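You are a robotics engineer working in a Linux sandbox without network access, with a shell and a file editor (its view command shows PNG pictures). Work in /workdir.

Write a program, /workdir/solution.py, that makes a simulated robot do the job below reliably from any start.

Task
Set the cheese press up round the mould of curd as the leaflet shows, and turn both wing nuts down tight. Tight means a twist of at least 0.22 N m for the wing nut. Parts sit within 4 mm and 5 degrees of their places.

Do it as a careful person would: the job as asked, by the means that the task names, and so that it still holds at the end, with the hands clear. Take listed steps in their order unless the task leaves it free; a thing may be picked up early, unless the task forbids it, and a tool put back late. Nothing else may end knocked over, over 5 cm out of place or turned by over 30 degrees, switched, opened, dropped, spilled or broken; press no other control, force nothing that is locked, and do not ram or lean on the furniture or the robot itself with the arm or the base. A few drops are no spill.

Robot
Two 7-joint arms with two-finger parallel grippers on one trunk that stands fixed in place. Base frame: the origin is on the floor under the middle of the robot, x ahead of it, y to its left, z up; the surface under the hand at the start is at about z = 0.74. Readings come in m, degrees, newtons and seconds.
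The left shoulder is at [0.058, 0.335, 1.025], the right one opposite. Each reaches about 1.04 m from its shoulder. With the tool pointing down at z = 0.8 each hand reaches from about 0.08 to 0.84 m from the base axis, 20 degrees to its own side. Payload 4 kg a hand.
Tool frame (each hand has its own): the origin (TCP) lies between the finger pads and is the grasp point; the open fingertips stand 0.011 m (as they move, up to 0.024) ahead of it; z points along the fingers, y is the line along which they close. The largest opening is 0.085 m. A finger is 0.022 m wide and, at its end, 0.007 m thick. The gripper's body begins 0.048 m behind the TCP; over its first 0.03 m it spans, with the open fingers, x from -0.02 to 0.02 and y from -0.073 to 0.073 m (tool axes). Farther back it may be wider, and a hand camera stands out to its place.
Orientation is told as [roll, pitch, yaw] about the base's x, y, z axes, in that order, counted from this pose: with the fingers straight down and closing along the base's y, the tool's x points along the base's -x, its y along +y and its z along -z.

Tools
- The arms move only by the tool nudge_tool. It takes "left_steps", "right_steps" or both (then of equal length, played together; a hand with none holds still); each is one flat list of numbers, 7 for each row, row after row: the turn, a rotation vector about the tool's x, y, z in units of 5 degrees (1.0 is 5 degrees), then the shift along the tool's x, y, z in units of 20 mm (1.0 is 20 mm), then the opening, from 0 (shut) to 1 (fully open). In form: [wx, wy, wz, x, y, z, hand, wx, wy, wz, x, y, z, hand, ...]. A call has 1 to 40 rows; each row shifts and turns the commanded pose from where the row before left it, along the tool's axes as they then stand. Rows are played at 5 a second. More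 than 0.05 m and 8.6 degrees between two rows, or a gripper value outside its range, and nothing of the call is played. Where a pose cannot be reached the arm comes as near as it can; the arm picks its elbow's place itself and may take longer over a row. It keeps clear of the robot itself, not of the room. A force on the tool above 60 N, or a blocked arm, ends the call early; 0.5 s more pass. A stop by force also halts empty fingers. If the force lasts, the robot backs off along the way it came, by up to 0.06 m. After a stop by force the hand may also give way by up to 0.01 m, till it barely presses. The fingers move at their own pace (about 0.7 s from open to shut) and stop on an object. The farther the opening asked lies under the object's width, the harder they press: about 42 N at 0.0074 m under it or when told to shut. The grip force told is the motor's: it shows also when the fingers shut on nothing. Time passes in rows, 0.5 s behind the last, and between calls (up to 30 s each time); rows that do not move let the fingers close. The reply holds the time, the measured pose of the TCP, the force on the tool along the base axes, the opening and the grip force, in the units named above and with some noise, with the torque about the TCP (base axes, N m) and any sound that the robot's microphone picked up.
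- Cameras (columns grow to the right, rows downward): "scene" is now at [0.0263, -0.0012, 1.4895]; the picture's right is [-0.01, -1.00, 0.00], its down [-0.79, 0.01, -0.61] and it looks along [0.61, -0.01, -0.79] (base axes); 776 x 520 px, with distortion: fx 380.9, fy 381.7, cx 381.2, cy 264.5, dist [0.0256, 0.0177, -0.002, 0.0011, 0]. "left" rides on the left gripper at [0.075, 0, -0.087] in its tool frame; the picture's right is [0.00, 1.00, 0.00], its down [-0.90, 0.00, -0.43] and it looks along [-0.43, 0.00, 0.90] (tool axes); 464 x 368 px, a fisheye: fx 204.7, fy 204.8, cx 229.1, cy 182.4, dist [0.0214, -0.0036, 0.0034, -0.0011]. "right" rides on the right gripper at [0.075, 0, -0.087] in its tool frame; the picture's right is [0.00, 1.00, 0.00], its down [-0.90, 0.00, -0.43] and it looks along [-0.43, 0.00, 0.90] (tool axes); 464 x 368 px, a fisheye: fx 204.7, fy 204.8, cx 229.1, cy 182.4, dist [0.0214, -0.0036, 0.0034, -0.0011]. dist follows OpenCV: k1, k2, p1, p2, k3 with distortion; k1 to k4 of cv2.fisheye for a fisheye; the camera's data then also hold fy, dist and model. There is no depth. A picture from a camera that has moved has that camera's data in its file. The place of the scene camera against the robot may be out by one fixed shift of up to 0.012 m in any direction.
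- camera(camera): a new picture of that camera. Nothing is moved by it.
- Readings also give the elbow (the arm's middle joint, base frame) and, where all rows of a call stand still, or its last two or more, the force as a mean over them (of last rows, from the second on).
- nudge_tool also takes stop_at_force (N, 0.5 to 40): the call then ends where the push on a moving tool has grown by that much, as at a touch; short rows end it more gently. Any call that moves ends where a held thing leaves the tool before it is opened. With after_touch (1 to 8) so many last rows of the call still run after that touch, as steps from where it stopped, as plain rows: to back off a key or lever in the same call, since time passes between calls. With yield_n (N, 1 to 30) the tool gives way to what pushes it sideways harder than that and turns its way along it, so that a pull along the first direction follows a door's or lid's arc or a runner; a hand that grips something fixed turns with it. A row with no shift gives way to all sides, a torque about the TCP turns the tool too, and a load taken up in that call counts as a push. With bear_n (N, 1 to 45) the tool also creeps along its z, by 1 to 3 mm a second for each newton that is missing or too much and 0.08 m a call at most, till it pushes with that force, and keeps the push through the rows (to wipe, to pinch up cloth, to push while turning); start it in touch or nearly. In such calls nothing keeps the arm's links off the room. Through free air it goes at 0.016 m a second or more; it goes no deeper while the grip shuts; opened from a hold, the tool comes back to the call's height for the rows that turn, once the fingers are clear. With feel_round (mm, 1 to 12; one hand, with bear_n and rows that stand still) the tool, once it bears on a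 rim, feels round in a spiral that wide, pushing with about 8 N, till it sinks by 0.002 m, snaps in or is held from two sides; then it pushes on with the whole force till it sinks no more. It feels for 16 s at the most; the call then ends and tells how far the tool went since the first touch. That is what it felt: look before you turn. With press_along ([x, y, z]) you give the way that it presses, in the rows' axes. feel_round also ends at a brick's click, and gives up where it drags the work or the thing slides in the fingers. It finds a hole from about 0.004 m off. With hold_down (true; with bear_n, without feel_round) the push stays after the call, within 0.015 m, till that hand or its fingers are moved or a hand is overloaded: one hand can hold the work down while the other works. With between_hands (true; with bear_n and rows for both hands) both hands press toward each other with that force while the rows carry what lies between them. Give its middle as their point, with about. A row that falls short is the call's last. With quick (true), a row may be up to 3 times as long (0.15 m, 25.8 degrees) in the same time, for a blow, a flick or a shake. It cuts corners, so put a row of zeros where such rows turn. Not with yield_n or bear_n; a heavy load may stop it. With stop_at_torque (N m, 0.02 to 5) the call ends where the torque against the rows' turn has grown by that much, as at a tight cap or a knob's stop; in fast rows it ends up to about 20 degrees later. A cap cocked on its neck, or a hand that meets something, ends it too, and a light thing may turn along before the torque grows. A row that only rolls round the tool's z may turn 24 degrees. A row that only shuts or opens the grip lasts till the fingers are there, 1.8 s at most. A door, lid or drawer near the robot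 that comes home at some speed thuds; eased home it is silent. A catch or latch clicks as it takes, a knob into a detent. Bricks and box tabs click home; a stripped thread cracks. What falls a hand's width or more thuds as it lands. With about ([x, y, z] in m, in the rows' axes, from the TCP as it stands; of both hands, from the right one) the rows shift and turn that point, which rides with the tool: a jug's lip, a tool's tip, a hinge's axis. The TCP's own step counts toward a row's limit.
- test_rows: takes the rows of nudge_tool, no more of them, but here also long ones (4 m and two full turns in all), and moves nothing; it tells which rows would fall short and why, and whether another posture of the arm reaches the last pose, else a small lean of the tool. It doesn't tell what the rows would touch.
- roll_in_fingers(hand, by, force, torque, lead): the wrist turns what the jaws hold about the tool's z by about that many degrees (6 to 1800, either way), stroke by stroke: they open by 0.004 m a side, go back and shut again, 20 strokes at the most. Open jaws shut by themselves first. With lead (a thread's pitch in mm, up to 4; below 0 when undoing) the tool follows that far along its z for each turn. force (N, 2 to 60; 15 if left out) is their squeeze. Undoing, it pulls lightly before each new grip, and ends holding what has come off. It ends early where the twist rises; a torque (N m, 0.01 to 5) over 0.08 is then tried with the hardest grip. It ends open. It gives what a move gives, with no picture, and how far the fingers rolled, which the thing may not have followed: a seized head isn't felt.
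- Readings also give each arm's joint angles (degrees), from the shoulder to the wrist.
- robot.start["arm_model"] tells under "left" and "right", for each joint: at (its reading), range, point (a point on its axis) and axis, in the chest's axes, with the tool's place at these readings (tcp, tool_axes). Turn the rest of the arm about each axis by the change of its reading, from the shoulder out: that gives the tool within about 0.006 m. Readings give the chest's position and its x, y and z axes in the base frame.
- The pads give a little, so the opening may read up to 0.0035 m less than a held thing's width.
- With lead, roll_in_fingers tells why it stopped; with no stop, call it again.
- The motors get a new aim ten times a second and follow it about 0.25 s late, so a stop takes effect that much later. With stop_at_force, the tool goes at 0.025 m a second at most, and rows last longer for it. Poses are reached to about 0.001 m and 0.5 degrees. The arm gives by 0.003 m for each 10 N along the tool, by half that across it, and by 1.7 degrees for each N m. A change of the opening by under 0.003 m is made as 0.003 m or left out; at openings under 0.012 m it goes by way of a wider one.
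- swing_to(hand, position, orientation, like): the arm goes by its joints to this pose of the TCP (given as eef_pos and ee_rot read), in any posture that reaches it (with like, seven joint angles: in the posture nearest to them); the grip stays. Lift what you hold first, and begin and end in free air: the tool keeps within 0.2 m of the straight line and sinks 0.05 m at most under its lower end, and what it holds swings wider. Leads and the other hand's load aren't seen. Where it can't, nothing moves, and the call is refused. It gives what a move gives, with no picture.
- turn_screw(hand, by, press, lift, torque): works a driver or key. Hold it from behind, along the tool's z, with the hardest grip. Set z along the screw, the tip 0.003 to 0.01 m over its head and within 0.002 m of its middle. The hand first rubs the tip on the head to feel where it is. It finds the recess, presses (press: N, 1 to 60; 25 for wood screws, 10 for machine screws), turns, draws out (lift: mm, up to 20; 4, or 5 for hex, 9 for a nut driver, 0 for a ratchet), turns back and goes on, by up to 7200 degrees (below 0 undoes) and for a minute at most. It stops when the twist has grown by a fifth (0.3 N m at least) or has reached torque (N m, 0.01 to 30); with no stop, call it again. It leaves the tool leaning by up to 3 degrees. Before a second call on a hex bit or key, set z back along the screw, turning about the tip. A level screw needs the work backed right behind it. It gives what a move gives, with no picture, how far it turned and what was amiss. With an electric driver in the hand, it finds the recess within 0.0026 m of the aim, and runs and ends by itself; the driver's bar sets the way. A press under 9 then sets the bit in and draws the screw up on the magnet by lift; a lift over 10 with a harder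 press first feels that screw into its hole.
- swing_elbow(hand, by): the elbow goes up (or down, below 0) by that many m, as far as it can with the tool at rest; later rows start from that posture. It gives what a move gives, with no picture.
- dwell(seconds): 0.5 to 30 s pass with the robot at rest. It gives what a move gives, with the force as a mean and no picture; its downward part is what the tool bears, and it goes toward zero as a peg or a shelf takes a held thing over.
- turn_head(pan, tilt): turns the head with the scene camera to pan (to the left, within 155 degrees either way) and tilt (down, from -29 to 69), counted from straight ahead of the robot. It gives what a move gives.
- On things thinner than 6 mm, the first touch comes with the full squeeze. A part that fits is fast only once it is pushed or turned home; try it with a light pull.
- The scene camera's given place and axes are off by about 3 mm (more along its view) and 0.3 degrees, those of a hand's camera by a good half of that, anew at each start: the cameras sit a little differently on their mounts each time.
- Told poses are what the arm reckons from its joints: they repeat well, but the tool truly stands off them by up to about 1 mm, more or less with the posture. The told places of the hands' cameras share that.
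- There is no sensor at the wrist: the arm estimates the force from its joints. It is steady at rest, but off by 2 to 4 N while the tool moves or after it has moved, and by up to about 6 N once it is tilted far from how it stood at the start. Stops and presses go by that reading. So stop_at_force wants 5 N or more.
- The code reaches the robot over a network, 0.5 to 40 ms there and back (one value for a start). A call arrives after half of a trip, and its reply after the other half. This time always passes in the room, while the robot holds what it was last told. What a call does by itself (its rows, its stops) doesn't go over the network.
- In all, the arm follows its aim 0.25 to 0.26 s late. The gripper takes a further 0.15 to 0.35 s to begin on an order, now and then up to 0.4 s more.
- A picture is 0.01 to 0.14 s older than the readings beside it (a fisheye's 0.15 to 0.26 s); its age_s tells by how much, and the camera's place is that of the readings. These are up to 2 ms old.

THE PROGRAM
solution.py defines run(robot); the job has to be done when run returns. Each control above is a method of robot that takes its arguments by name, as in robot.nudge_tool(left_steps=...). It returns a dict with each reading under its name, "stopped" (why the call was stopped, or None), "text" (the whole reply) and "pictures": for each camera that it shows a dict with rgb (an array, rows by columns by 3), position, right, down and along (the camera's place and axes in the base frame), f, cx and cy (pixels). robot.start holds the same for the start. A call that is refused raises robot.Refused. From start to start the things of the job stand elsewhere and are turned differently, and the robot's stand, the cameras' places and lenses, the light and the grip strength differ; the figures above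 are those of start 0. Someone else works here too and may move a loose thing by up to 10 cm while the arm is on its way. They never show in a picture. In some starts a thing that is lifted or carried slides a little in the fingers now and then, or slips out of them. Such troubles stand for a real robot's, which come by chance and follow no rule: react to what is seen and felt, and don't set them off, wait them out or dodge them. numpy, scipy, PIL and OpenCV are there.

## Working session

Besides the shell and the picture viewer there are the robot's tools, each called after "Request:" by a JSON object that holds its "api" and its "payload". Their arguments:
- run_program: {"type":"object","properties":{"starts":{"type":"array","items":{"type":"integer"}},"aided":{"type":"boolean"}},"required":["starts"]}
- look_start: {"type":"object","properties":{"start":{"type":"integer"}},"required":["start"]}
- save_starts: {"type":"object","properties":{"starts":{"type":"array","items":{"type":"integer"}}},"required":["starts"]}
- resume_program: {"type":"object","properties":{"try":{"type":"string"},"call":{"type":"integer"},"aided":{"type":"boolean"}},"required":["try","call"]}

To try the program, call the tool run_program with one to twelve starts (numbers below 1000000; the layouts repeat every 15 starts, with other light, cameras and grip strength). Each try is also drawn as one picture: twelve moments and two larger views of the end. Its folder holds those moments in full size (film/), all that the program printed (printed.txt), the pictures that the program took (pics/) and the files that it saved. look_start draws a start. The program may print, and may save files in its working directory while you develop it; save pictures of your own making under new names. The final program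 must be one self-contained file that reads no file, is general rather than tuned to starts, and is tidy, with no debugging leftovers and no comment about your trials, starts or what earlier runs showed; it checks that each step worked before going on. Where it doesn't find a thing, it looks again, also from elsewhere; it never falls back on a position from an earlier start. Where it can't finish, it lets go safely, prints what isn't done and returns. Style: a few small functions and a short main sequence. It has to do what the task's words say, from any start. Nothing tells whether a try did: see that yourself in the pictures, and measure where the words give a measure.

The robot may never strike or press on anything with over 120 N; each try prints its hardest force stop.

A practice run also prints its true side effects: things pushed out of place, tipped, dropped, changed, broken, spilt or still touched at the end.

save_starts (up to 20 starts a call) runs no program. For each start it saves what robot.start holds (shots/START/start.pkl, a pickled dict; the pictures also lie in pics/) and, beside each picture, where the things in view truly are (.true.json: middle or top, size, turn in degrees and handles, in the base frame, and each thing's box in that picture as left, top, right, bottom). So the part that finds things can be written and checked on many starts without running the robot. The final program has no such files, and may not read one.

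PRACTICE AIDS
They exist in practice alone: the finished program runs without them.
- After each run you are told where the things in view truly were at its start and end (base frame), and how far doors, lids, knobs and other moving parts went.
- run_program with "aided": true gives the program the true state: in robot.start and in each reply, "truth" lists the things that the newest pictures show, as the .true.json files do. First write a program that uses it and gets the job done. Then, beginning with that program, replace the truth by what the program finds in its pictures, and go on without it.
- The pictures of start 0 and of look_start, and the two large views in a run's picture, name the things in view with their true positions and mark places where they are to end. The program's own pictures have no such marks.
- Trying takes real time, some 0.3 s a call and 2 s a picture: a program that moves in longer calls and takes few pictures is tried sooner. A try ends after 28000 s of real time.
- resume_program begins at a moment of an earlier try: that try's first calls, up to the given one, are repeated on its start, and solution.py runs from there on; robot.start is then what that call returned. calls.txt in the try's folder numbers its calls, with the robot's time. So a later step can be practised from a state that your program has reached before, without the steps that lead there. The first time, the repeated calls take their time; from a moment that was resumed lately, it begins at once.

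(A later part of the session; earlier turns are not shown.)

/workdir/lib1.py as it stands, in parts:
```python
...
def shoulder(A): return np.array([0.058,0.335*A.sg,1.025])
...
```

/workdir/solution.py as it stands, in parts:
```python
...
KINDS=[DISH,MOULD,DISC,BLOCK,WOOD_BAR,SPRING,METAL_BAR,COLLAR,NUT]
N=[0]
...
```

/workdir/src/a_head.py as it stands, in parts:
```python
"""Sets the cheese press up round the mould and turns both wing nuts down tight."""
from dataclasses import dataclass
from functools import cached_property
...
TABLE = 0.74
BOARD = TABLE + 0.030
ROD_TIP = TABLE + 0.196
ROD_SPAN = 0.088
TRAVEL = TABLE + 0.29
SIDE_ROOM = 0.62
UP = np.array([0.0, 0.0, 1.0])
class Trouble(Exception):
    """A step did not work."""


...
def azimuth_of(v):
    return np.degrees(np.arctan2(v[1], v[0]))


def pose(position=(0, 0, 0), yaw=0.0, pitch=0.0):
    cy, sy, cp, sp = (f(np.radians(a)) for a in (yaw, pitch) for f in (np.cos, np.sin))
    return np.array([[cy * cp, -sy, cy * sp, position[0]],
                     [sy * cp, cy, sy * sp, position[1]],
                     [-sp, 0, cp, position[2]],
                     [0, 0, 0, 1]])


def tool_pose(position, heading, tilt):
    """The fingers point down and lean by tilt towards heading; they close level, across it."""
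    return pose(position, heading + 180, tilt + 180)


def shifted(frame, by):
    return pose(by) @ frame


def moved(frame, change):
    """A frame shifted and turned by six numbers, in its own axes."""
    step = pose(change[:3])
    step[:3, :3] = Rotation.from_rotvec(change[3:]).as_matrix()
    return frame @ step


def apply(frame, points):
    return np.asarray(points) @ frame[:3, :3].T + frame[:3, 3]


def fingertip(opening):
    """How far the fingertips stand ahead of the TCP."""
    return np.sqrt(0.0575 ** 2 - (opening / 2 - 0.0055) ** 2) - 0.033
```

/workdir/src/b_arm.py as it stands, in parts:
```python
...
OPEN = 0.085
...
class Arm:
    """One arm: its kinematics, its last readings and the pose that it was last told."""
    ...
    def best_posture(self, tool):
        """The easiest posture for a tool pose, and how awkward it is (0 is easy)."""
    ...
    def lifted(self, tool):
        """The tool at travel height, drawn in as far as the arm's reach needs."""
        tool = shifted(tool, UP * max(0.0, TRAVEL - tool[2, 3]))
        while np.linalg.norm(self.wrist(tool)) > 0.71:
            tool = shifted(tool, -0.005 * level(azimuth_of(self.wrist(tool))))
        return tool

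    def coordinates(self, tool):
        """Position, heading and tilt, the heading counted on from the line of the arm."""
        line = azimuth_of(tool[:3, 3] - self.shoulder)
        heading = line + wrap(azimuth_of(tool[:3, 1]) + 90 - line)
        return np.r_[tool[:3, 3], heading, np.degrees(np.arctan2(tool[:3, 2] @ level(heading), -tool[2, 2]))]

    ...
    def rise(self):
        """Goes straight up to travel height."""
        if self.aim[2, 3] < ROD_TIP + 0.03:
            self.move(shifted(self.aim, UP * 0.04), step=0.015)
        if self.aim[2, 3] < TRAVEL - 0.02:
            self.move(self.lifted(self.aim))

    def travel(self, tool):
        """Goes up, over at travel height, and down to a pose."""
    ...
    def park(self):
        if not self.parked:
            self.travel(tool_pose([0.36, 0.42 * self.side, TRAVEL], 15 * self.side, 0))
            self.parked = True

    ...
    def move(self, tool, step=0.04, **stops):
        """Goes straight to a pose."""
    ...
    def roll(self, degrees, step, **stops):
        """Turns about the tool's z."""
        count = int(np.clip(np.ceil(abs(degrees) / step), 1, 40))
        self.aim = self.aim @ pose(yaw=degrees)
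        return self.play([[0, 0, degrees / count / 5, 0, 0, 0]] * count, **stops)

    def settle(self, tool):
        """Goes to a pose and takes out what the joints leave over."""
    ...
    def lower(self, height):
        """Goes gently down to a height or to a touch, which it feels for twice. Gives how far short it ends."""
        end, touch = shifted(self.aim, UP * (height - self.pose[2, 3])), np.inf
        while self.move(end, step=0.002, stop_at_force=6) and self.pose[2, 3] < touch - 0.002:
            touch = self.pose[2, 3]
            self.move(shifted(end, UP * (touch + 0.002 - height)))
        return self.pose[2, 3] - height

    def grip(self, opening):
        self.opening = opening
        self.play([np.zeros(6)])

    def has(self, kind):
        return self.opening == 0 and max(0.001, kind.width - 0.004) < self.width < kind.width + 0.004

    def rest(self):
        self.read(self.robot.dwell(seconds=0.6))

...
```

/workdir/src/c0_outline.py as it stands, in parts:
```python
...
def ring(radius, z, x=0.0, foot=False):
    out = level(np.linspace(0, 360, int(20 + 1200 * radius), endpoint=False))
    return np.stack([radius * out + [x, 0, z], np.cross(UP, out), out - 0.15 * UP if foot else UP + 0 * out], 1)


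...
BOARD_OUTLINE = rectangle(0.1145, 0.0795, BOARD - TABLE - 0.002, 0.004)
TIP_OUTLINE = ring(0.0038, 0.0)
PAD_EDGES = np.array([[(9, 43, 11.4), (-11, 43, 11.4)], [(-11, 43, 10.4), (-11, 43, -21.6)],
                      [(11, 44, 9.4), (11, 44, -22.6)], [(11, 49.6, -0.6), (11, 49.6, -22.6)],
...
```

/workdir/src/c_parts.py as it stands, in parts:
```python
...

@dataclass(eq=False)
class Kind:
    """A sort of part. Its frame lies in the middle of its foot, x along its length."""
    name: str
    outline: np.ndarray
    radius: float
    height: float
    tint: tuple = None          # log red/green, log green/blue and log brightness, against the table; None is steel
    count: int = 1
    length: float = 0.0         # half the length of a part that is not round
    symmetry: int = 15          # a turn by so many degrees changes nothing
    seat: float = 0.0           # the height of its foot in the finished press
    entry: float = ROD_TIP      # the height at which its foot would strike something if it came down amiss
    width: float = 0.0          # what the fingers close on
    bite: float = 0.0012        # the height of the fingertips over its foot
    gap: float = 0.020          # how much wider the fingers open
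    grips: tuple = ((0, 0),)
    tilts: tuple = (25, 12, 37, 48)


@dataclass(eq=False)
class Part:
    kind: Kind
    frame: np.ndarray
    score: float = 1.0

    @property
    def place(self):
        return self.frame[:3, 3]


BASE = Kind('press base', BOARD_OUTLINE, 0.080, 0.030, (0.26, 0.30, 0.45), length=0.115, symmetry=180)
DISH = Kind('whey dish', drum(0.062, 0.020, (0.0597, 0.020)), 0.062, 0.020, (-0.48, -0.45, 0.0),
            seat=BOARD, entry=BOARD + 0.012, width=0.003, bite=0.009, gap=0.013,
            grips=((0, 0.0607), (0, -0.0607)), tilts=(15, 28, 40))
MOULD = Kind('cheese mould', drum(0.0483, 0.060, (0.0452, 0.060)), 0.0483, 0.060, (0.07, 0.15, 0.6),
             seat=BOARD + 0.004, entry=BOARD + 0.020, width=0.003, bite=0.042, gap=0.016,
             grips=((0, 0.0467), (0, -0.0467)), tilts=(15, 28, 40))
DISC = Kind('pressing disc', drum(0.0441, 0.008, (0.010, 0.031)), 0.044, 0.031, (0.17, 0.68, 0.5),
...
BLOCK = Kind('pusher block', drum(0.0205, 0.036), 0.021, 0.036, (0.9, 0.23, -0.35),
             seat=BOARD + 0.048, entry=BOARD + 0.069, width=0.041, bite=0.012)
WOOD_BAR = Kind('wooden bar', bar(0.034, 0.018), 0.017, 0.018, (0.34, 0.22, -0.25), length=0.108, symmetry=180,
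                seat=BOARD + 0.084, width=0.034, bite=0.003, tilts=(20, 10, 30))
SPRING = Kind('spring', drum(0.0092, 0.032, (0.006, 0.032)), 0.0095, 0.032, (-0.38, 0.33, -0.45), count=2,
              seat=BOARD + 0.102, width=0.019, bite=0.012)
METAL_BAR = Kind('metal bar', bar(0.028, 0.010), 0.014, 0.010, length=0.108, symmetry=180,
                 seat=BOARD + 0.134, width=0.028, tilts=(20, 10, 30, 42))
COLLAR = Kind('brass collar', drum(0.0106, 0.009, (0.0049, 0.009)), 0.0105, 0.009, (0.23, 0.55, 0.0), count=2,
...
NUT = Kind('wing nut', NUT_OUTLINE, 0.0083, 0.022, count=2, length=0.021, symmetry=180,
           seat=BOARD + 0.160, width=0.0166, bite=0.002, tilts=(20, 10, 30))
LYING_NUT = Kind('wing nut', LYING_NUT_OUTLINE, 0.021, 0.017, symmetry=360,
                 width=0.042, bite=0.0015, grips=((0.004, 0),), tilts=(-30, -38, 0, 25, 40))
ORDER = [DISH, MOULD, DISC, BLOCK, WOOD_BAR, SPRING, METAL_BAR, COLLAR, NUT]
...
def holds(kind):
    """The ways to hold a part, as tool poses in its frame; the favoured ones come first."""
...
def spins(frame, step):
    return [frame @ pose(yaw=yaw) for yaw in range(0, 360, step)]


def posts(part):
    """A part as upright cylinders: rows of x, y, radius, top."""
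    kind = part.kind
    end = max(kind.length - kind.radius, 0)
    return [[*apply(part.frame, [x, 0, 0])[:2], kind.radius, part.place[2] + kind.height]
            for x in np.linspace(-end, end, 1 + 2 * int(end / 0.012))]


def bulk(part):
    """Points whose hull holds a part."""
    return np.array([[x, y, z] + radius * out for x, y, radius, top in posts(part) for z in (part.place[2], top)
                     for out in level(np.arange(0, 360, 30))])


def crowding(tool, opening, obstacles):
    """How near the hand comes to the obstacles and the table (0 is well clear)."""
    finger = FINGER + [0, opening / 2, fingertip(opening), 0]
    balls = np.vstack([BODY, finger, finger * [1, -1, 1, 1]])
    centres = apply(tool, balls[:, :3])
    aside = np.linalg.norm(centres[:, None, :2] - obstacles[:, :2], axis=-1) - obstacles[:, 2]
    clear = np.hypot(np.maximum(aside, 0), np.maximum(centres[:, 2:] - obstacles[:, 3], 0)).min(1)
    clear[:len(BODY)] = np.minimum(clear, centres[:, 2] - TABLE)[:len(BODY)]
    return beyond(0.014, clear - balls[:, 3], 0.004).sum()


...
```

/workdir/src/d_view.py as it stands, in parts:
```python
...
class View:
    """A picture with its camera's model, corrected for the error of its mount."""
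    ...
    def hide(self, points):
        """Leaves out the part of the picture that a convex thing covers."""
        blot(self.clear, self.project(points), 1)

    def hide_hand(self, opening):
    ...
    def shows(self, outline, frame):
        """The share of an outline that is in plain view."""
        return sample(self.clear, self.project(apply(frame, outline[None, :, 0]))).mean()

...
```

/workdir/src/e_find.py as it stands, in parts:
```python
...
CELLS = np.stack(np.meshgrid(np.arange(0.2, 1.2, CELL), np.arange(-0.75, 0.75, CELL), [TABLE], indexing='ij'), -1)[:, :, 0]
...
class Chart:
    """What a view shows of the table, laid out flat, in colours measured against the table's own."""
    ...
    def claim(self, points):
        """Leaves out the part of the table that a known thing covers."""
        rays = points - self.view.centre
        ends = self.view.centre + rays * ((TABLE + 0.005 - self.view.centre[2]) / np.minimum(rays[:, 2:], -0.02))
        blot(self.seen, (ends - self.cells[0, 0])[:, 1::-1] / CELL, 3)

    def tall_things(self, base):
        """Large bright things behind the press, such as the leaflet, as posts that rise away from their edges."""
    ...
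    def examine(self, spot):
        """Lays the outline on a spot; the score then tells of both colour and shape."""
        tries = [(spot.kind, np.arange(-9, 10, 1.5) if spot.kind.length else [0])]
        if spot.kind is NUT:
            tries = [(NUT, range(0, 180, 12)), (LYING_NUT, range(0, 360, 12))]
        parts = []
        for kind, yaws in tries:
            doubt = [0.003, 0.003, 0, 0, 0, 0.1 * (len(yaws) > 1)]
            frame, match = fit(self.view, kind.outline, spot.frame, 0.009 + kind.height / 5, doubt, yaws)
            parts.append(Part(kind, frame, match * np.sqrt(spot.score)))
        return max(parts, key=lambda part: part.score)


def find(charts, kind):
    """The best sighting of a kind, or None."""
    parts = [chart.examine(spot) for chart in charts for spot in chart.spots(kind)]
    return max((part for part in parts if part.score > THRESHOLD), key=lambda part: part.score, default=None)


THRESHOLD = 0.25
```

```bash
cd /workdir && python3 - <<'EOF'
p='src/b_arm.py'; s=open(p).read()
s=s.replace("""            touch = self.pose[2, 3]
            self.move(shifted(end, UP * (touch + 0.002 - height)))
""","""            touch = self.pose[2, 3]
""")
open(p,'w').write(s)

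p='src/c0_outline.py'; s=open(p).read()
s=s.replace("TIP_OUTLINE = ring(0.0038, 0.0)\n","")
open(p,'w').write(s)

p='src/c_parts.py'; s=open(p).read()
s=s.replace("""    tilts: tuple = (25, 12, 37, 48)
""","""    tilts: tuple = (25, 12, 37, 48)
    aside: tuple = (-0.03, 0)   # where it is held, off its place, so that the camera sees past it
    least: float = 0.38         # the least score of a true sighting
""")
s=s.replace("""DISH = Kind(""","""ROD = Kind('rod', ring(0.0038, ROD_TIP - TABLE), 0.005, ROD_TIP - TABLE)
DISH = Kind(""")
s=s.replace("grips=((0, 0.0607), (0, -0.0607)), tilts=(15, 28, 40))","grips=((0, 0.0607), (0, -0.0607)), tilts=(15, 28, 40), aside=(0, 0))")
s=s.replace("grips=((0, 0.0467), (0, -0.0467)), tilts=(15, 28, 40))","grips=((0, 0.0467), (0, -0.0467)), tilts=(15, 28, 40), aside=(0, 0))")
s=s.replace("entry=BOARD + 0.069, width=0.041, bite=0.012)","entry=BOARD + 0.069, width=0.041, bite=0.012, aside=(-0.04, 0))")
s=s.replace("bite=0.003, tilts=(20, 10, 30))","bite=0.003, tilts=(20, 10, 30), aside=(0.035, 0.029))")
s=s.replace("width=0.028, tilts=(20, 10, 30, 42))","width=0.028, tilts=(20, 10, 30, 42), aside=(0.035, 0.024))")
s=s.replace("width=0.019, bite=0.012)","width=0.019, bite=0.012, least=0.2)")
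s=s.replace("bite=0.002, tilts=(20, 10, 30))","bite=0.002, tilts=(20, 10, 30), aside=(-0.035, 0))")
a=s.index("def bulk("); b=s.index("def crowding(")
s=s[:a]+'''def bulk(part):
    """Points whose hull holds a part."""
    points = part.kind.outline[:, 0]
    return apply(part.frame, np.vstack([points, points * [1, 1, 0]]))


def lookout(kind, goal):
    """Where a part is held for the last look at its place."""
    return goal @ pose([*kind.aside, kind.entry + 0.012 - kind.seat])


'''+s[b:]
a=s.index("@dataclass\nclass Plan")
s=s[:a]+'''@dataclass
class Plan:
    """How a part is moved: the hold is the tool's pose in the part's frame."""
    cost: float
    kind: Kind
    arm: Arm
    hold: np.ndarray
    source: np.ndarray
    goal: np.ndarray


def plan_move(arms, part, goals, obstacles):
    """Chooses the arm, the hold and the turn of the part at both ends."""
    kind = part.kind

    def easiest(arm, hold, frames, opening, before):
        def cost(frame):
            others = obstacles[np.linalg.norm(obstacles[:, :2] - frame[:2, 3], axis=1) > 0.006]
            return max(crowding(tool, opening, others) + arm.best_posture(tool)[1]
                       for tool in (frame @ hold, before(frame) @ hold))
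        return min(((cost(frame), frame) for frame in frames), key=lambda c: c[0])

    def above(frame):
        return shifted(frame, UP * 0.03)

    def last_look(frame):
        return lookout(kind, frame) if kind.seat else above(frame)

    plans = []
    for arm in arms:
        for hold, liking in holds(kind):
            take, source = easiest(arm, hold, spins(part.frame, kind.symmetry), kind.width + kind.gap, above)
            if take < min([300] + [plan.cost for plan in plans]):
                put, goal = easiest(arm, hold, goals, kind.width + 0.008, last_look)
                plans.append(Plan(liking + take + put, kind, arm, hold, source, goal))
    return min(plans, key=lambda plan: plan.cost, default=None)
'''
open(p,'w').write(s)

p='src/e_find.py'; s=open(p).read()
s=s.replace("0.009 + kind.height / 5, doubt, yaws)","0.009 + kind.height / 5 + kind.length / 7, doubt, yaws)")
s=s.replace("part.score > THRESHOLD","part.score > kind.least").replace("\n\nTHRESHOLD = 0.25\n","")
open(p,'w').write(s)
EOF
cat > src/f_bench.py <<'EOF'


# ---------------------------------------------------------------- what is known of the table

VANTAGES = [(-0.09, 0.23), (-0.05, 0.38), (0.03, 0.12), (-0.15, 0.08)]
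FLAT = [0.003, 0.003, 0, 0, 0, 0.05]


class Bench:
    """The press, the loose parts and whatever else stands there. Placed parts are kept in the base's frame."""

    def __init__(self, robot):
        self.robot = robot
        self.arms = [Arm(robot, 'left'), Arm(robot, 'right')]
        self.base = None
        self.loose, self.placed, self.clutter = [], [], np.zeros((0, 4))

    def rods(self):
        return [Part(ROD, self.base @ pose([x, 0, 0])) for x in (ROD_SPAN, -ROD_SPAN)]

    def stack(self):
        return [Part(part.kind, self.base @ part.frame) for part in self.placed]

    def obstacles(self, leaving=None):
        parts = [Part(BASE, self.base), *self.rods(), *self.stack(), *self.loose]
        corners = [[*apply(self.base, [sx * x, sy * y, 0])[:2], radius, top] for sx in (1, -1) for sy in (1, -1)
                   for x, y, radius, top in ((0.095, 0.06, 0.024, BOARD), (0.049, 0.049, 0.003, DISH.entry))]
        walls = [[x, self.base[1, 3] + side * (SIDE_ROOM + 0.1), 0.1, 2.0]
                 for x in np.arange(0.2, 1.1, 0.05) for side in (1, -1)]
        return np.vstack([*(posts(part) for part in parts if part is not leaving), corners, walls, self.clutter])

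    def chart(self, view, known=()):
        middle = [0.6, 0] if self.base is None else self.base[:2, 3]
        chart = Chart(view, (abs(CELLS[..., :2] - middle) < [0.2, 0.5]).all(-1))
        for part in known:
            chart.claim(bulk(part))
        return chart

    def press(self):
        return [Part(BASE, self.base), *self.rods(), *self.stack()]

    def find_base(self, views):
        """Searches for the base; of its two like ends, keeps the one that it was known by."""
        found = find([self.chart(view) for view in views], BASE)
        if found:
            end = [0, 1, 0, 0] if self.base is None else self.base[:, 0]
            self.base = max(spins(found.frame, 180), key=lambda frame: frame[:, 0] @ end)
        return found

    def sight_base(self, view):
        """Corrects the base's place from a picture; tells whether it is seen."""
        for part in self.stack():
            view.hide(bulk(part))
        frame, match = fit(view, BOARD_OUTLINE, self.base, 0.007, FLAT, np.arange(-3, 3.1))
        if match > BOARD_MATCH:
            self.base = frame
        return match > BOARD_MATCH

    def survey(self, vantage):
        """Finds the base and all loose parts, with the head's camera and both hands'."""
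        for arm in self.arms:
            arm.opening = OPEN
            arm.park()
        scene = View(self.robot.camera(camera='scene')['pictures']['scene'])
        rough = self.find_base([scene])
        middle = [0.6, 0] if self.base is None else self.base[:2, 3]
        views = []
        for arm in self.arms:
            place = [middle[0] + vantage[0], middle[1] + vantage[1] * arm.side, TRAVEL + 0.02]
            arm.travel(arm.lifted(tool_pose(place, 0, 25)))
            views.append(arm.look())
            arm.park()
        exact = self.find_base(views)
        if self.base is None:
            return
        if rough and exact:
            scene.centre = scene.centre + exact.place - rough.place
        charts = [self.chart(view, self.press()) for view in (scene, *views)]
        self.loose = []
        for kind in ORDER:
            for _ in range(kind.count - sum(part.kind is kind for part in self.placed)):
                part = find(charts, kind)
                if part:
                    self.loose.append(part)
                    for chart in charts:
                        chart.claim(bulk(part))
        self.clutter = charts[0].tall_things(self.base)

    def locate(self, kind):
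        """A loose part of a kind; surveys the table from one vantage after another until there is one."""
        for vantage in [*VANTAGES, None]:
            parts = [part for part in self.loose if part.kind.name == kind.name]
            if parts:
                return max(parts, key=lambda part: part.score)
            if vantage:
                self.survey(vantage)
        raise Lost(f'no {kind.name} is to be seen')

    def find_again(self, part, kind, view):
        """Looks for a part from close by, and notes where it is now."""
        self.loose.remove(part)
        seen = find([self.chart(view, self.press() + self.loose)], kind)
        if seen:
            self.loose.append(seen)
        return seen

    def seats(self, kind):
        """The frames in which a part may next be set on the press."""
        spots = [(0, 0)]
        if kind.count == 2:
            spots = [(x, 0) for x in (ROD_SPAN, -ROD_SPAN)
                     if not any(part.kind is kind and part.place[0] * x > 0 for part in self.placed)]
        elif kind.entry < ROD_TIP and self.placed:
            spots = [self.placed[-1].place[:2]]
        return [frame for spot in spots
                for frame in spins(self.base @ pose([*spot, kind.seat - TABLE]), 180 if kind.length > 0.05 else 15)]

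    def plan(self, part):
        """Plans a part's way to the press. A lying nut is first stood up, or laid where that can be done."""
        obstacles = self.obstacles(part)
        if part.kind is not LYING_NUT:
            plan = plan_move(self.arms, part, self.seats(part.kind), obstacles)
        else:
            plan = plan_move(self.arms, part, [frame @ STOOD_UP for frame in spins(pose(part.place), 15)], obstacles)
            if not plan or plan.cost > 25:
                plan = plan_move(self.arms, part, self.handy_places(obstacles), obstacles)
        if not plan or plan.cost > 300:
            self.loose.remove(part)
            raise Trouble(f'the {part.kind.name} is out of reach')
        return plan

    def handy_places(self, obstacles):
        """Free places beside the press, turned towards the nearer shoulder."""
        places = [self.base[:3, 3] + [x, y, 0] for x in (0.06, 0.0, -0.06) for y in (0.25, 0.32, -0.25, -0.32)]
        return [pose(place, azimuth_of(self.arms[int(place[1] < 0)].shoulder - place)) for place in places
                if min(np.linalg.norm(obstacles[:, :2] - place[:2], axis=1) - obstacles[:, 2]) > 0.06]


BOARD_MATCH = 0.4
STOOD_UP = pose([0, 0, 0.011], 0, -90) @ pose([0, 0, -0.0085])
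EOF
cat > src/g_work.py <<'EOF'


# ---------------------------------------------------------------- moving parts

IN_HAND = [0.003, 0.002, 0.0015, 0.02, 0.03, 0.02]
DITHERS = np.array([(0, 0), (0, 0), (-1, 0), (1, 0), (0, 1), (0, -1), (-1.5, 1.5), (1.5, -1.5), (-1.5, -1.5)]) / 1000


def nearest_spin(part, frame):
    return max(spins(part.frame, part.kind.symmetry), key=lambda spun: spun[:, 0] @ frame[:, 0])


def approach(bench, kind):
    """Brings a hand over a part, and follows the part if it has been moved."""
    for _ in range(5):
        part = bench.locate(kind)
        plan = bench.plan(part)
        for arm in bench.arms:
            if arm is not plan.arm:
                arm.park()
        plan.arm.opening = min(OPEN, part.kind.width + part.kind.gap + 0.02)
        plan.arm.travel(shifted(plan.source @ plan.hold @ pose([0, 0, -0.04]), UP * 0.04))
        seen = bench.find_again(part, kind, plan.arm.look())
        if seen and seen.kind is part.kind:
            source = nearest_spin(seen, plan.source)
            if np.linalg.norm(seen.place - part.place) < 0.012 and source[:, 0] @ plan.source[:, 0] > 0.98:
                plan.source = source
                return seen, plan
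    raise Trouble(f'the {kind.name} is not where it was seen')


def pick_up(plan):
    arm, kind, tool = plan.arm, plan.kind, plan.source @ plan.hold
    arm.opening = kind.width + kind.gap
    arm.move(shifted(tool, UP * 0.035), step=0.015)
    if arm.lower(tool[2, 3]) > 0.003:
        raise Trouble(f'something is in the way beside the {kind.name}')
    arm.grip(0)
    if not arm.has(kind):
        raise Trouble(f'the fingers missed the {kind.name}')
    arm.rise()


def let_go(arm, kind):
    arm.grip(kind.width + 0.010)
    arm.rise()


def set_down(plan, frame):
    """Sets the held part on the table."""
    tool = frame @ plan.hold
    plan.arm.travel(shifted(tool, UP * 0.03))
    plan.arm.lower(tool[2, 3] - 0.001)
    let_go(plan.arm, plan.kind)


def sight_load(bench, plan):
    """Takes a picture; corrects the hold and the base's place from it."""
    arm, kind = plan.arm, plan.kind
    view = arm.look()
    if not arm.has(kind):
        raise Trouble(f'the {kind.name} slipped out of the fingers')
    doubt = np.multiply(IN_HAND, [1, 1, 1, 1, 1, kind.length > 0])
    held, _ = fit(view, kind.outline, arm.pose @ np.linalg.inv(plan.hold), 0.005, doubt)
    plan.hold = np.linalg.inv(held) @ arm.pose
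    view.hide(bulk(Part(kind, held)))
    seat, mark = np.linalg.inv(bench.base) @ plan.goal, copy(view)
    mark.clear = view.clear.copy()
    if not bench.sight_base(view):
        raise Trouble('the base is not where it was')
    plan.goal = bench.base @ seat
    return mark


def line_up(bench, plan):
    """Gives the part's goal, corrected by a close look at what it has to go into or over."""
    plan.arm.move(lookout(plan.kind, plan.goal) @ plan.hold, step=0.015)
    view = sight_load(bench, plan)
    if plan.kind in (DISH, MOULD):
        return plan.goal
    marks = bench.rods() if plan.kind.entry == ROD_TIP else bench.stack()[-1:]
    mark = min(marks, key=lambda part: np.linalg.norm(part.place - view.centre))
    frame, _ = fit(view, mark.kind.outline, mark.frame, 0.003, [0.002, 0.002, 0, 0, 0, 0])
    return shifted(plan.goal, frame[:3, 3] - mark.place)


def insert(bench, plan):
    """Lowers the held part into its place; where it strikes, lifts it, looks again and tries a little aside."""
    arm, kind = plan.arm, plan.kind
    over = lookout(kind, plan.goal) @ plan.hold
    arm.travel(arm.lifted(over))
    sight_load(bench, plan)
    depth = kind.entry - kind.seat
    for dither in DITHERS:
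        tool = line_up(bench, plan) @ pose([*dither, 0]) @ plan.hold
        arm.move(shifted(tool, UP * (depth + 0.012)), step=0.015)
        arm.settle(shifted(tool, UP * (depth + 0.005)))
        if arm.lower(tool[2, 3]) < depth / 2:
            return let_go(arm, kind)
        arm.move(shifted(tool, UP * (depth + 0.012)), step=0.005)
    raise Trouble(f'the {kind.name} does not go into its place')


def confirm(bench, plan):
    """Looks whether the part sits in its place, and notes it there."""
    arm, kind = plan.arm, plan.kind
    arm.opening = OPEN
    arm.move(arm.lifted(shifted(arm.aim, (plan.goal[:3, 3] - apply(arm.aim, CAMERA)) * [1, 1, 0])))
    view = arm.look()
    frame, match = fit(view, kind.outline, plan.goal, 0.006, np.multiply(FLAT, [1, 1, 1, 1, 1, kind.length > 0]))
    view.hide(bulk(Part(kind, frame)))
    bench.sight_base(view)
    bench.placed.append(Part(kind, np.linalg.inv(bench.base) @ frame))


def install(bench, kind):
    """Fetches one part of a kind and sets it in its place on the press."""
    for _ in range(8):
        plan = None
        try:
            part, plan = approach(bench, kind)
            pick_up(plan)
            bench.loose.remove(part)
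            if part.kind is LYING_NUT:
                set_down(plan, plan.goal)
                bench.loose.append(left_nut(plan.goal))
                continue
            insert(bench, plan)
            return confirm(bench, plan)
        except Trouble as trouble:
            print(f'{trouble}; trying again')
            if plan and plan.arm.has(plan.kind):
                set_down(plan, plan.source)
            elif plan:
                let_go(plan.arm, plan.kind)
    raise Lost(f'the {kind.name} could not be set in its place')


def left_nut(frame):
    """The nut that was set down in this frame of a lying nut."""
    if frame[2, 2] > 0.5:
        return Part(LYING_NUT, frame)
    return Part(NUT, pose([*apply(frame, [0, 0, 0.0085])[:2], TABLE], azimuth_of(frame[:, 1])))


CAMERA = [0.075, 0, -0.087]
EOF
cat > src/h_nuts.py <<'EOF'


# ---------------------------------------------------------------- turning the nuts

FORK = 0.022            # the fingers stand this far apart to drive the wings
PLAY = 39               # degrees by which the wings then lag the hand
STROKE = 180 + PLAY
TIGHT = 0.33
QUICK_STROKES = 10      # the thread is free for at least so many half turns


def fork_pose(bench, nut):
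    """The arm that turns a nut, and its tool's pose at the start of a full stroke."""
    middle = np.r_[apply(bench.base, [np.sign(nut.place[0]) * ROD_SPAN, 0, 0])[:2], NUT.seat + 0.008]
    choices = []
    for arm in bench.arms:
        for lean in (0, 3, 6, 8, 10, 12):
            tool = tool_pose(middle, azimuth_of(middle - arm.shoulder), lean) @ pose([0, 0, 0.009 - fingertip(FORK)])
            choices.append((arm.best_posture(tool)[1] + lean ** 2 / 4, arm, tool))
    return min(choices, key=lambda choice: choice[0])[1:]


def twist(arm):
    """The twist on the nut: by how much the hand's torque drops when the fingers open."""
    arm.rest()
    loaded = arm.moment[2]
    arm.grip(FORK + 0.012)
    arm.rest()
    drop = loaded - arm.moment[2]
    return drop


def turned(tool, since):
    return (azimuth_of((np.linalg.inv(since) @ tool)[:, 0]) + 30) % 360 - 30


def slow_stroke(arm, start):
    """Turns to the end of the stroke or until the nut is tight; gives the twist."""
    felt = 0.0
    for _ in range(12):
        left = STROKE - turned(arm.aim, start)
        if left < 1:
            break
        if felt > 0.15:
            arm.roll(min(left, (TIGHT + 0.12 - felt) / 0.05), 2)
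        elif not arm.roll(min(left, 120), 3, stop_at_torque=0.25):
            continue
        felt = twist(arm)
        if felt > TIGHT:
            break
        arm.grip(FORK)
    return felt


def turn_nut(bench, nut, quick):
    """Turns a nut down by half turns: so many quick ones, or if none, slow ones until it is tight."""
    arm, middle = fork_pose(bench, nut)
    for other in bench.arms:
        if other is not arm:
            other.park()
    start = middle @ pose(yaw=-STROKE / 2)
    arm.opening = 0.055
    arm.travel(shifted(middle, UP * 0.04))
    arm.roll((azimuth_of((np.linalg.inv(start) @ bench.base @ nut.frame)[:, 0]) % 180) - STROKE / 2, 23)
    arm.settle(shifted(arm.aim, -UP * 0.03))
    if arm.lower(middle[2, 3]) > 0.003:
        raise Lost('the fingers do not get round a wing nut')
    felt, total = 0.0, 0.0
    for stroke in range(quick or 12):
        if stroke:
            arm.roll(-turned(arm.aim, start), 23)
            arm.settle(start)
        arm.grip(FORK)
        begun = turned(arm.aim, start)
        if quick:
            arm.roll(STROKE - begun, 20)
        else:
            felt = slow_stroke(arm, start)
        total += turned(arm.aim, start) - begun - PLAY
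        arm.grip(0.055)
        if felt > TIGHT:
            break
    wings = np.linalg.inv(bench.base) @ arm.pose @ pose(yaw=-PLAY)
    nut.frame = pose(nut.place, azimuth_of(wings[:, 0]))
    arm.rise()
    if not quick and felt <= TIGHT:
        raise Lost('a wing nut does not get tight')
    return total


def tighten(bench):
    """Runs both nuts down, then tightens them in turn until neither gives."""
    nuts = [part for part in bench.placed if part.kind is NUT]
    for nut in nuts:
        turn_nut(bench, nut, QUICK_STROKES)
    for turn in range(6):
        if turn_nut(bench, nuts[(turn + 1) % 2], 0) < 25 and turn:
            return
    raise Lost('the wing nuts keep giving')


def run(robot):
    bench = Bench(robot)
    try:
        for kind in ORDER:
            for _ in range(kind.count):
                install(bench, kind)
        tighten(bench)
        print('The press is set up and both wing nuts are tight.')
    except (Lost, Trouble) as failure:
        print(f'Not finished: {failure}.')
    for arm in bench.arms:
        arm.park()
EOF
python3 - <<'EOF'
p='/workdir/src/a_head.py'; s=open(p).read()
s=s.replace('''    """A step did not work."""
''','''    """A step did not work, and may be tried again."""


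class Lost(Exception):
    """The job cannot be finished."""
''').replace("from dataclasses","from copy import copy\nfrom dataclasses")
open(p,'w').write(s)
EOF
cat > src/x_debug.py <<'EOF'

import time
_look=Arm.look; _fit=fit; _find=find; _install=install; _confirm=confirm; _lower=Arm.lower; _twist=twist; _plan=Bench.plan; _turn=turn_nut; _read=Arm.read; _run=run
import inspect
S=dict(kind='',truth=[],bench=None,log=[],t=0)
def log(*a): S['log'].append(f"{S['t']:.0f} "+' '.join(map(str,a))); open('log.txt','w').write('\n'.join(S['log'])+'\n')
def read(self,reply):
    S['t']=reply.get('time_s',0)
    if reply.get('sound'): log('SOUND',reply['sound'])
    if reply['stopped'] and 'force on the tool changed' not in reply['stopped'] and 'torque grew' not in reply['stopped']: log('STOP',reply['stopped'][:200])
    return _read(self,reply)
Arm.read=read
def look(self):
    self.rest(); r=self.robot.camera(camera=self.name); N[0]+=1; fr=inspect.stack()[1]; L=fr.frame.f_locals; b=S['bench']
    S['truth']=r.get('truth') or []; plan=L.get('plan')
    pickle.dump(dict(pic=r['pictures'][self.name],tool=self.pose,w=self.width,side=self.name,truth=r.get('truth'),mount=self.mount_error,base=b.base,kind=plan and plan.kind.name,
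        hold=plan and plan.hold,goal=plan and plan.goal,source=plan and plan.source,placed=[(p.kind.name,p.frame) for p in b.placed],loose=[(p.kind.name,p.kind is LYING_NUT,p.frame) for p in b.loose]),open(f"v{N[0]:03d}_{S['kind']}_{fr.function}.pkl",'wb'))
    view=View(r['pictures'][self.name],self.pose,self.mount_error); view.hide_hand(self.width); return view
Arm.look=look
def vs_truth(kind,frame):
    if kind is ROD:
        B=[t for t in S['truth'] if t['name']==TN[BASE]]
        if not B: return ''
        B=pose(B[0]['centre'],B[0]['yaw']); d=min((frame[:2,3]-apply(B,[x,0,0])[:2] for x in (ROD_SPAN,-ROD_SPAN)),key=np.linalg.norm); return f'err {np.round(d*1000,1)}'
    L=[t for t in S['truth'] if t['name']==TN[kind]]
    if not L: return ''
    c=apply(frame,[0,0,0.098 if kind is BASE else kind.height/2]); t=min(L,key=lambda t:np.linalg.norm(c-t['centre']))
    return f"err {np.round((c-t['centre'])*1000,1)} truetilt {t['tilt']}"+(f" yaw {(azimuth_of(frame[:,0])-t['yaw']+90)%180-90:.1f}" if kind.length else '')
def fit(view,outline,frame,*a,**k):
    f,m=_fit(view,outline,frame,*a,**k); who=inspect.stack()[1].function
    if who!='examine':
        kind=[q for q in KINDS+[BASE,ROD,LYING_NUT] if q.outline is outline][0]
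        log(f"   v{N[0]} {who} {kind.name} m {m:.2f} vis {view.shows(outline,f):.2f} moved {np.round((f-frame)[:3,3]*1000,1)} tilt {np.degrees(np.arccos(min(1,f[2,2]))):.1f}",vs_truth(kind,f))
    return f,m
def find(charts,kind):
    p=_find(charts,kind); log(f'   v{N[0]} find',kind.name,p and f"{'lying' if p.kind is LYING_NUT else ''} {p.score:.2f} {np.round(p.place[:2],3)} {vs_truth(p.kind,p.frame) if len(charts)==1 else ''}"); return p
def plan(self,part):
    p=_plan(self,part); a=p.arm; c,d=a.coordinates(p.source@p.hold),a.coordinates(p.goal@p.hold)
    log(f"plan {p.kind.name} {a.name} cost {p.cost:.0f} from {np.round(c[:2],2)} h {c[3]:.0f} tilt {c[4]:.0f} to {np.round(d[:2],2)} h {d[3]:.0f} tilt {d[4]:.0f}"); return p
Bench.plan=plan
def lower(self,h):
    r=_lower(self,h); log(f'   lower {inspect.stack()[1].function} short {r*1000:.1f} F {self.force} w {self.width}'); return r
Arm.lower=lower
def install(bench,kind):
    S['bench']=bench; S['kind']=kind.name.split()[-1]; _install(bench,kind); log('PLACED',kind.name,np.round(bench.placed[-1].place*1000,1))
def twist(arm):
    w=arm.width; r=_twist(arm); log(f'   twist {r:.2f} w {w}'); return r
def turn_nut(bench,nut,q):
    r=_turn(bench,nut,q); log('turned',q,round(r)); return r
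_print=print
def print(*a): log(*a); _print(*a)
def run(robot):
    _run(robot); log('cpu',round(time.process_time())); _print('t',S['t'])
EOF
cat > build.sh <<'EOF'
#!/bin/bash
cd /workdir/src
cat a_head.py b_arm.py c0_outline.py c_parts.py d_view.py e_find.py f_bench.py g_work.py h_nuts.py > ../solution.py
for f in "$@"; do cat $f.py >> ../solution.py; done
python3 -c "exec(open('../solution.py').read())" && wc -l ../solution.py
EOF
chmod +x build.sh; ./build.sh x_lib x_debug; python3 -m pyflakes solution.py 2>/dev/null | head
```

```text
1204 ../solution.py
```

Request:
{"api": "run_program", "payload": {"starts": [0,1,3,12], "aided": true}}

```text
start 0: the program ran to its end; ended at 2190 s after 1277 calls; force stops 0; side effects: none; picture: runs/016_start0/film.png
truly, at the start (base frame, m): whey dish middle [0.64, 0.205, 0.75], turned 88.0 degrees; cheese mould middle [0.749, -0.221, 0.77], turned -160.0 degrees; yellow pressing disc middle [0.461, 0.346, 0.755], turned -84.0 degrees; red pusher block middle [0.783, -0.086, 0.758], turned 134.0 degrees; wooden pressing bar middle [0.432, 0.169, 0.749], turned -89.0 degrees; metal top bar middle [0.478, -0.106, 0.745], turned -92.0 degrees; spring middle [0.747, 0.24, 0.756], turned 60.0 degrees; brass collar middle [0.636, 0.324, 0.744], turned -44.0 degrees; spring middle [0.768, -0.433, 0.756], turned 33.0 degrees; brass collar middle [0.544, -0.189, 0.744], turned -26.0 degrees; wing nut middle [0.733, 0.324, 0.748], turned -125.0 degrees; wing nut middle [0.586, -0.413, 0.748], turned 43.0 degrees; cheese press base middle [0.61, 0.0, 0.838], turned -90.0 degrees
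truly, at the end (base frame, m): whey dish middle [0.608, 0.001, 0.78], turned 75.0 degrees; cheese mould middle [0.607, 0.0, 0.804], turned -70.0 degrees; yellow pressing disc middle [0.606, -0.001, 0.823], turned -173.0 degrees; red pusher block middle [0.607, -0.001, 0.836], turned 135.0 degrees; wooden pressing bar middle [0.61, -0.001, 0.863], turned -90.0 degrees; metal top bar middle [0.61, -0.001, 0.909], turned -90.0 degrees; spring middle [0.611, 0.089, 0.888], turned -69.0 degrees; brass collar middle [0.609, 0.088, 0.918], turned -101.0 degrees; spring middle [0.609, -0.088, 0.888], turned -162.0 degrees; brass collar middle [0.544, -0.189, 0.744], turned -26.0 degrees; wing nut middle [0.733, 0.324, 0.748], turned -125.0 degrees; wing nut middle [0.586, -0.413, 0.748], turned 43.0 degrees
the brass collar is not where it was seen; trying again
the brass collar is not where it was seen; trying again
the brass collar is not where it was seen; trying again
the brass collar is not where it was seen; trying again
the brass collar is not where it was seen; trying again
the brass collar is not where it was seen; trying again
the brass collar is not where it was seen; trying again
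the brass collar is not where it was seen; trying again
Not finished: the brass collar could not be set in its place.
t 2190.0

start 1: the program ran to its end; ended at 2882 s after 1552 calls; force stops 0; side effects: none; picture: runs/016_start1/film.png
truly, at the start (base frame, m): whey dish middle [0.681, 0.247, 0.75], turned -96.0 degrees; cheese mould middle [0.536, -0.422, 0.77], turned 97.0 degrees; yellow pressing disc middle [0.534, 0.212, 0.755], turned -87.0 degrees; red pusher block middle [0.475, 0.107, 0.758], turned 143.0 degrees; wooden pressing bar middle [0.417, 0.268, 0.749], turned 101.0 degrees; metal top bar middle [0.576, -0.25, 0.745], turned 31.0 degrees; spring middle [0.583, 0.342, 0.756], turned 96.0 degrees; brass collar middle [0.729, 0.368, 0.744], turned 63.0 degrees; spring middle [0.852, -0.248, 0.756], turned 172.0 degrees; brass collar middle [0.713, -0.176, 0.744], turned -139.0 degrees; wing nut middle [0.662, 0.353, 0.748], turned 155.0 degrees; wing nut middle [0.64, -0.435, 0.748], turned -61.0 degrees; cheese press base middle [0.61, 0.0, 0.838], turned -90.0 degrees
truly, at the end (base frame, m): whey dish middle [0.605, 0.001, 0.78], turned -112.0 degrees; cheese mould middle [0.604, 0.002, 0.804], turned -82.0 degrees; yellow pressing disc middle [0.604, 0.003, 0.823], turned -148.0 degrees; red pusher block middle [0.604, 0.002, 0.836], turned 170.0 degrees; wooden pressing bar middle [0.606, 0.001, 0.863], turned -92.0 degrees; metal top bar middle [0.607, 0.0, 0.909], turned 88.0 degrees; spring middle [0.61, 0.088, 0.891], turned -71.0 degrees; brass collar middle [0.604, -0.088, 0.916], turned 14.0 degrees; spring middle [0.603, -0.087, 0.886], turned -145.0 degrees; brass collar middle [0.61, 0.089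, 0.922], turned 146.0 degrees; wing nut middle [0.604, -0.087, 0.932], turned 17.0 degrees; wing nut middle [0.61, 0.089, 0.941], turned 80.0 degrees
the wooden bar is not where it was seen; trying again
the wooden bar is not where it was seen; trying again
the wooden bar is not where it was seen; trying again
the wooden bar is not where it was seen; trying again
the wooden bar is not where it was seen; trying again
the wooden bar is not where it was seen; trying again
the fingers missed the spring; trying again
the base is not where it was; trying again
the base is not where it was; trying again
Not finished: the right arm was stopped: stopped in row 1 (right hand): the held thing left the tool; the commanded pose is now the measured one.
t 2882.3

start 3: the program ran to its end; ended at 2244 s after 1305 calls; force stops 0; side effects: none; picture: runs/016_start3/film.png
truly, at the start (base frame, m): whey dish middle [0.684, 0.205, 0.75], turned -100.0 degrees; cheese mould middle [0.691, -0.277, 0.77], turned 119.0 degrees; yellow pressing disc middle [0.521, 0.328, 0.755], turned 79.0 degrees; red pusher block middle [0.811, -0.303, 0.758], turned -19.0 degrees; wooden pressing bar middle [0.416, 0.238, 0.749], turned -103.0 degrees; metal top bar middle [0.438, -0.277, 0.745], turned 79.0 degrees; spring middle [0.54, 0.245, 0.756], turned -116.0 degrees; brass collar middle [0.705, 0.354, 0.744], turned -4.0 degrees; spring middle [0.41, 0.002, 0.756], turned 118.0 degrees; brass collar middle [0.547, -0.179, 0.744], turned 79.0 degrees; wing nut middle [0.623, 0.416, 0.748], turned 96.0 degrees; wing nut middle [0.838, -0.042, 0.748], turned 41.0 degrees; cheese press base middle [0.61, 0.0, 0.838], turned -90.0 degrees
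truly, at the end (base frame, m): whey dish middle [0.608, 0.0, 0.78], turned -112.0 degrees; cheese mould middle [0.609, -0.001, 0.804], turned -145.0 degrees; yellow pressing disc middle [0.61, -0.001, 0.823], turned 5.0 degrees; red pusher block middle [0.611, -0.001, 0.836], turned -48.0 degrees; wooden pressing bar middle [0.61, 0.0, 0.863], turned 90.0 degrees; metal top bar middle [0.611, -0.001, 0.909], turned -90.0 degrees; spring middle [0.609, 0.088, 0.888], turned 76.0 degrees; brass collar middle [0.609, 0.087, 0.918], turned -50.0 degrees; spring middle [0.609, -0.089, 0.888], turned -126.0 degrees; brass collar middle [0.583, -0.239, 0.744], turned 94.0 degrees; wing nut middle [0.623, 0.416, 0.748], turned 96.0 degrees; wing nut middle [0.838, -0.042, 0.748], turned 41.0 degrees
the left arm was stopped: stopped in row 4 (left hand): the held thing left the tool; the commanded pose is now the measured one; trying again
the right arm was stopped: stopped in row 5 (right hand): the held thing left the tool; the commanded pose is now the measured one; trying again
the left arm was stopped: stopped in row 6 (left hand): the held thing left the tool; the commanded pose is now the measured one; trying again
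the brass collar is not where it was seen; trying again
the brass collar is not where it was seen; trying again
the brass collar is not where it was seen; trying again
the brass collar is not where it was seen; trying again
the brass collar is not where it was seen; trying again
the brass collar is not where it was seen; trying again
the brass collar is not where it was seen; trying again
the brass collar is not where it was seen; trying again
Not finished: the brass collar could not be set in its place.
t 2243.5

start 12: the program ran to its end; ended at 1074 s after 578 calls; force stops 0; side effects: none; picture: runs/016_start12/film.png
truly, at the start (base frame, m): whey dish middle [0.777, 0.31, 0.75], turned -61.0 degrees; cheese mould middle [0.812, -0.19, 0.77], turned -80.0 degrees; yellow pressing disc middle [0.606, 0.28, 0.755], turned -84.0 degrees; red pusher block middle [0.521, -0.222, 0.758], turned 33.0 degrees; wooden pressing bar middle [0.504, 0.222, 0.749], turned -87.0 degrees; metal top bar middle [0.515, -0.052, 0.745], turned -84.0 degrees; spring middle [0.576, 0.124, 0.756], turned 47.0 degrees; brass collar middle [0.794, 0.481, 0.744], turned -180.0 degrees; spring middle [0.598, -0.108, 0.756], turned 139.0 degrees; brass collar middle [0.624, -0.286, 0.744], turned -12.0 degrees; wing nut middle [0.612, 0.423, 0.748], turned 55.0 degrees; wing nut middle [0.513, -0.366, 0.748], turned 77.0 degrees; cheese press base middle [0.71, 0.05, 0.838], turned -90.0 degrees
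truly, at the end (base frame, m): whey dish middle [0.708, 0.05, 0.78], turned -171.0 degrees; cheese mould middle [0.707, 0.05, 0.804], turned -4.0 degrees; yellow pressing disc middle [0.706, 0.05, 0.823], turned -143.0 degrees; red pusher block middle [0.706, 0.05, 0.836], turned 94.0 degrees; wooden pressing bar middle [0.71, 0.05, 0.863], turned -90.0 degrees; metal top bar middle [0.52, -0.07, 0.745], turned -84.0 degrees; spring middle [0.711, -0.039, 0.888], turned 16.0 degrees; brass collar middle [0.794, 0.481, 0.744], turned -180.0 degrees; spring middle [0.709, 0.138, 0.888], turned 53.0 degrees; brass collar middle [0.624, -0.286, 0.744], turned -12.0 degrees; wing nut middle [0.612, 0.423, 0.748], turned 55.0 degrees; wing nut middle [0.513, -0.366, 0.748], turned 77.0 degrees
the base is not where it was; trying again
the base is not where it was; trying again
the base is not where it was; trying again
the base is not where it was; trying again
the base is not where it was; trying again
the base is not where it was; trying again
the base is not where it was; trying again
the base is not where it was; trying again
Not finished: the metal bar could not be set in its place.
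t 1074.2
```

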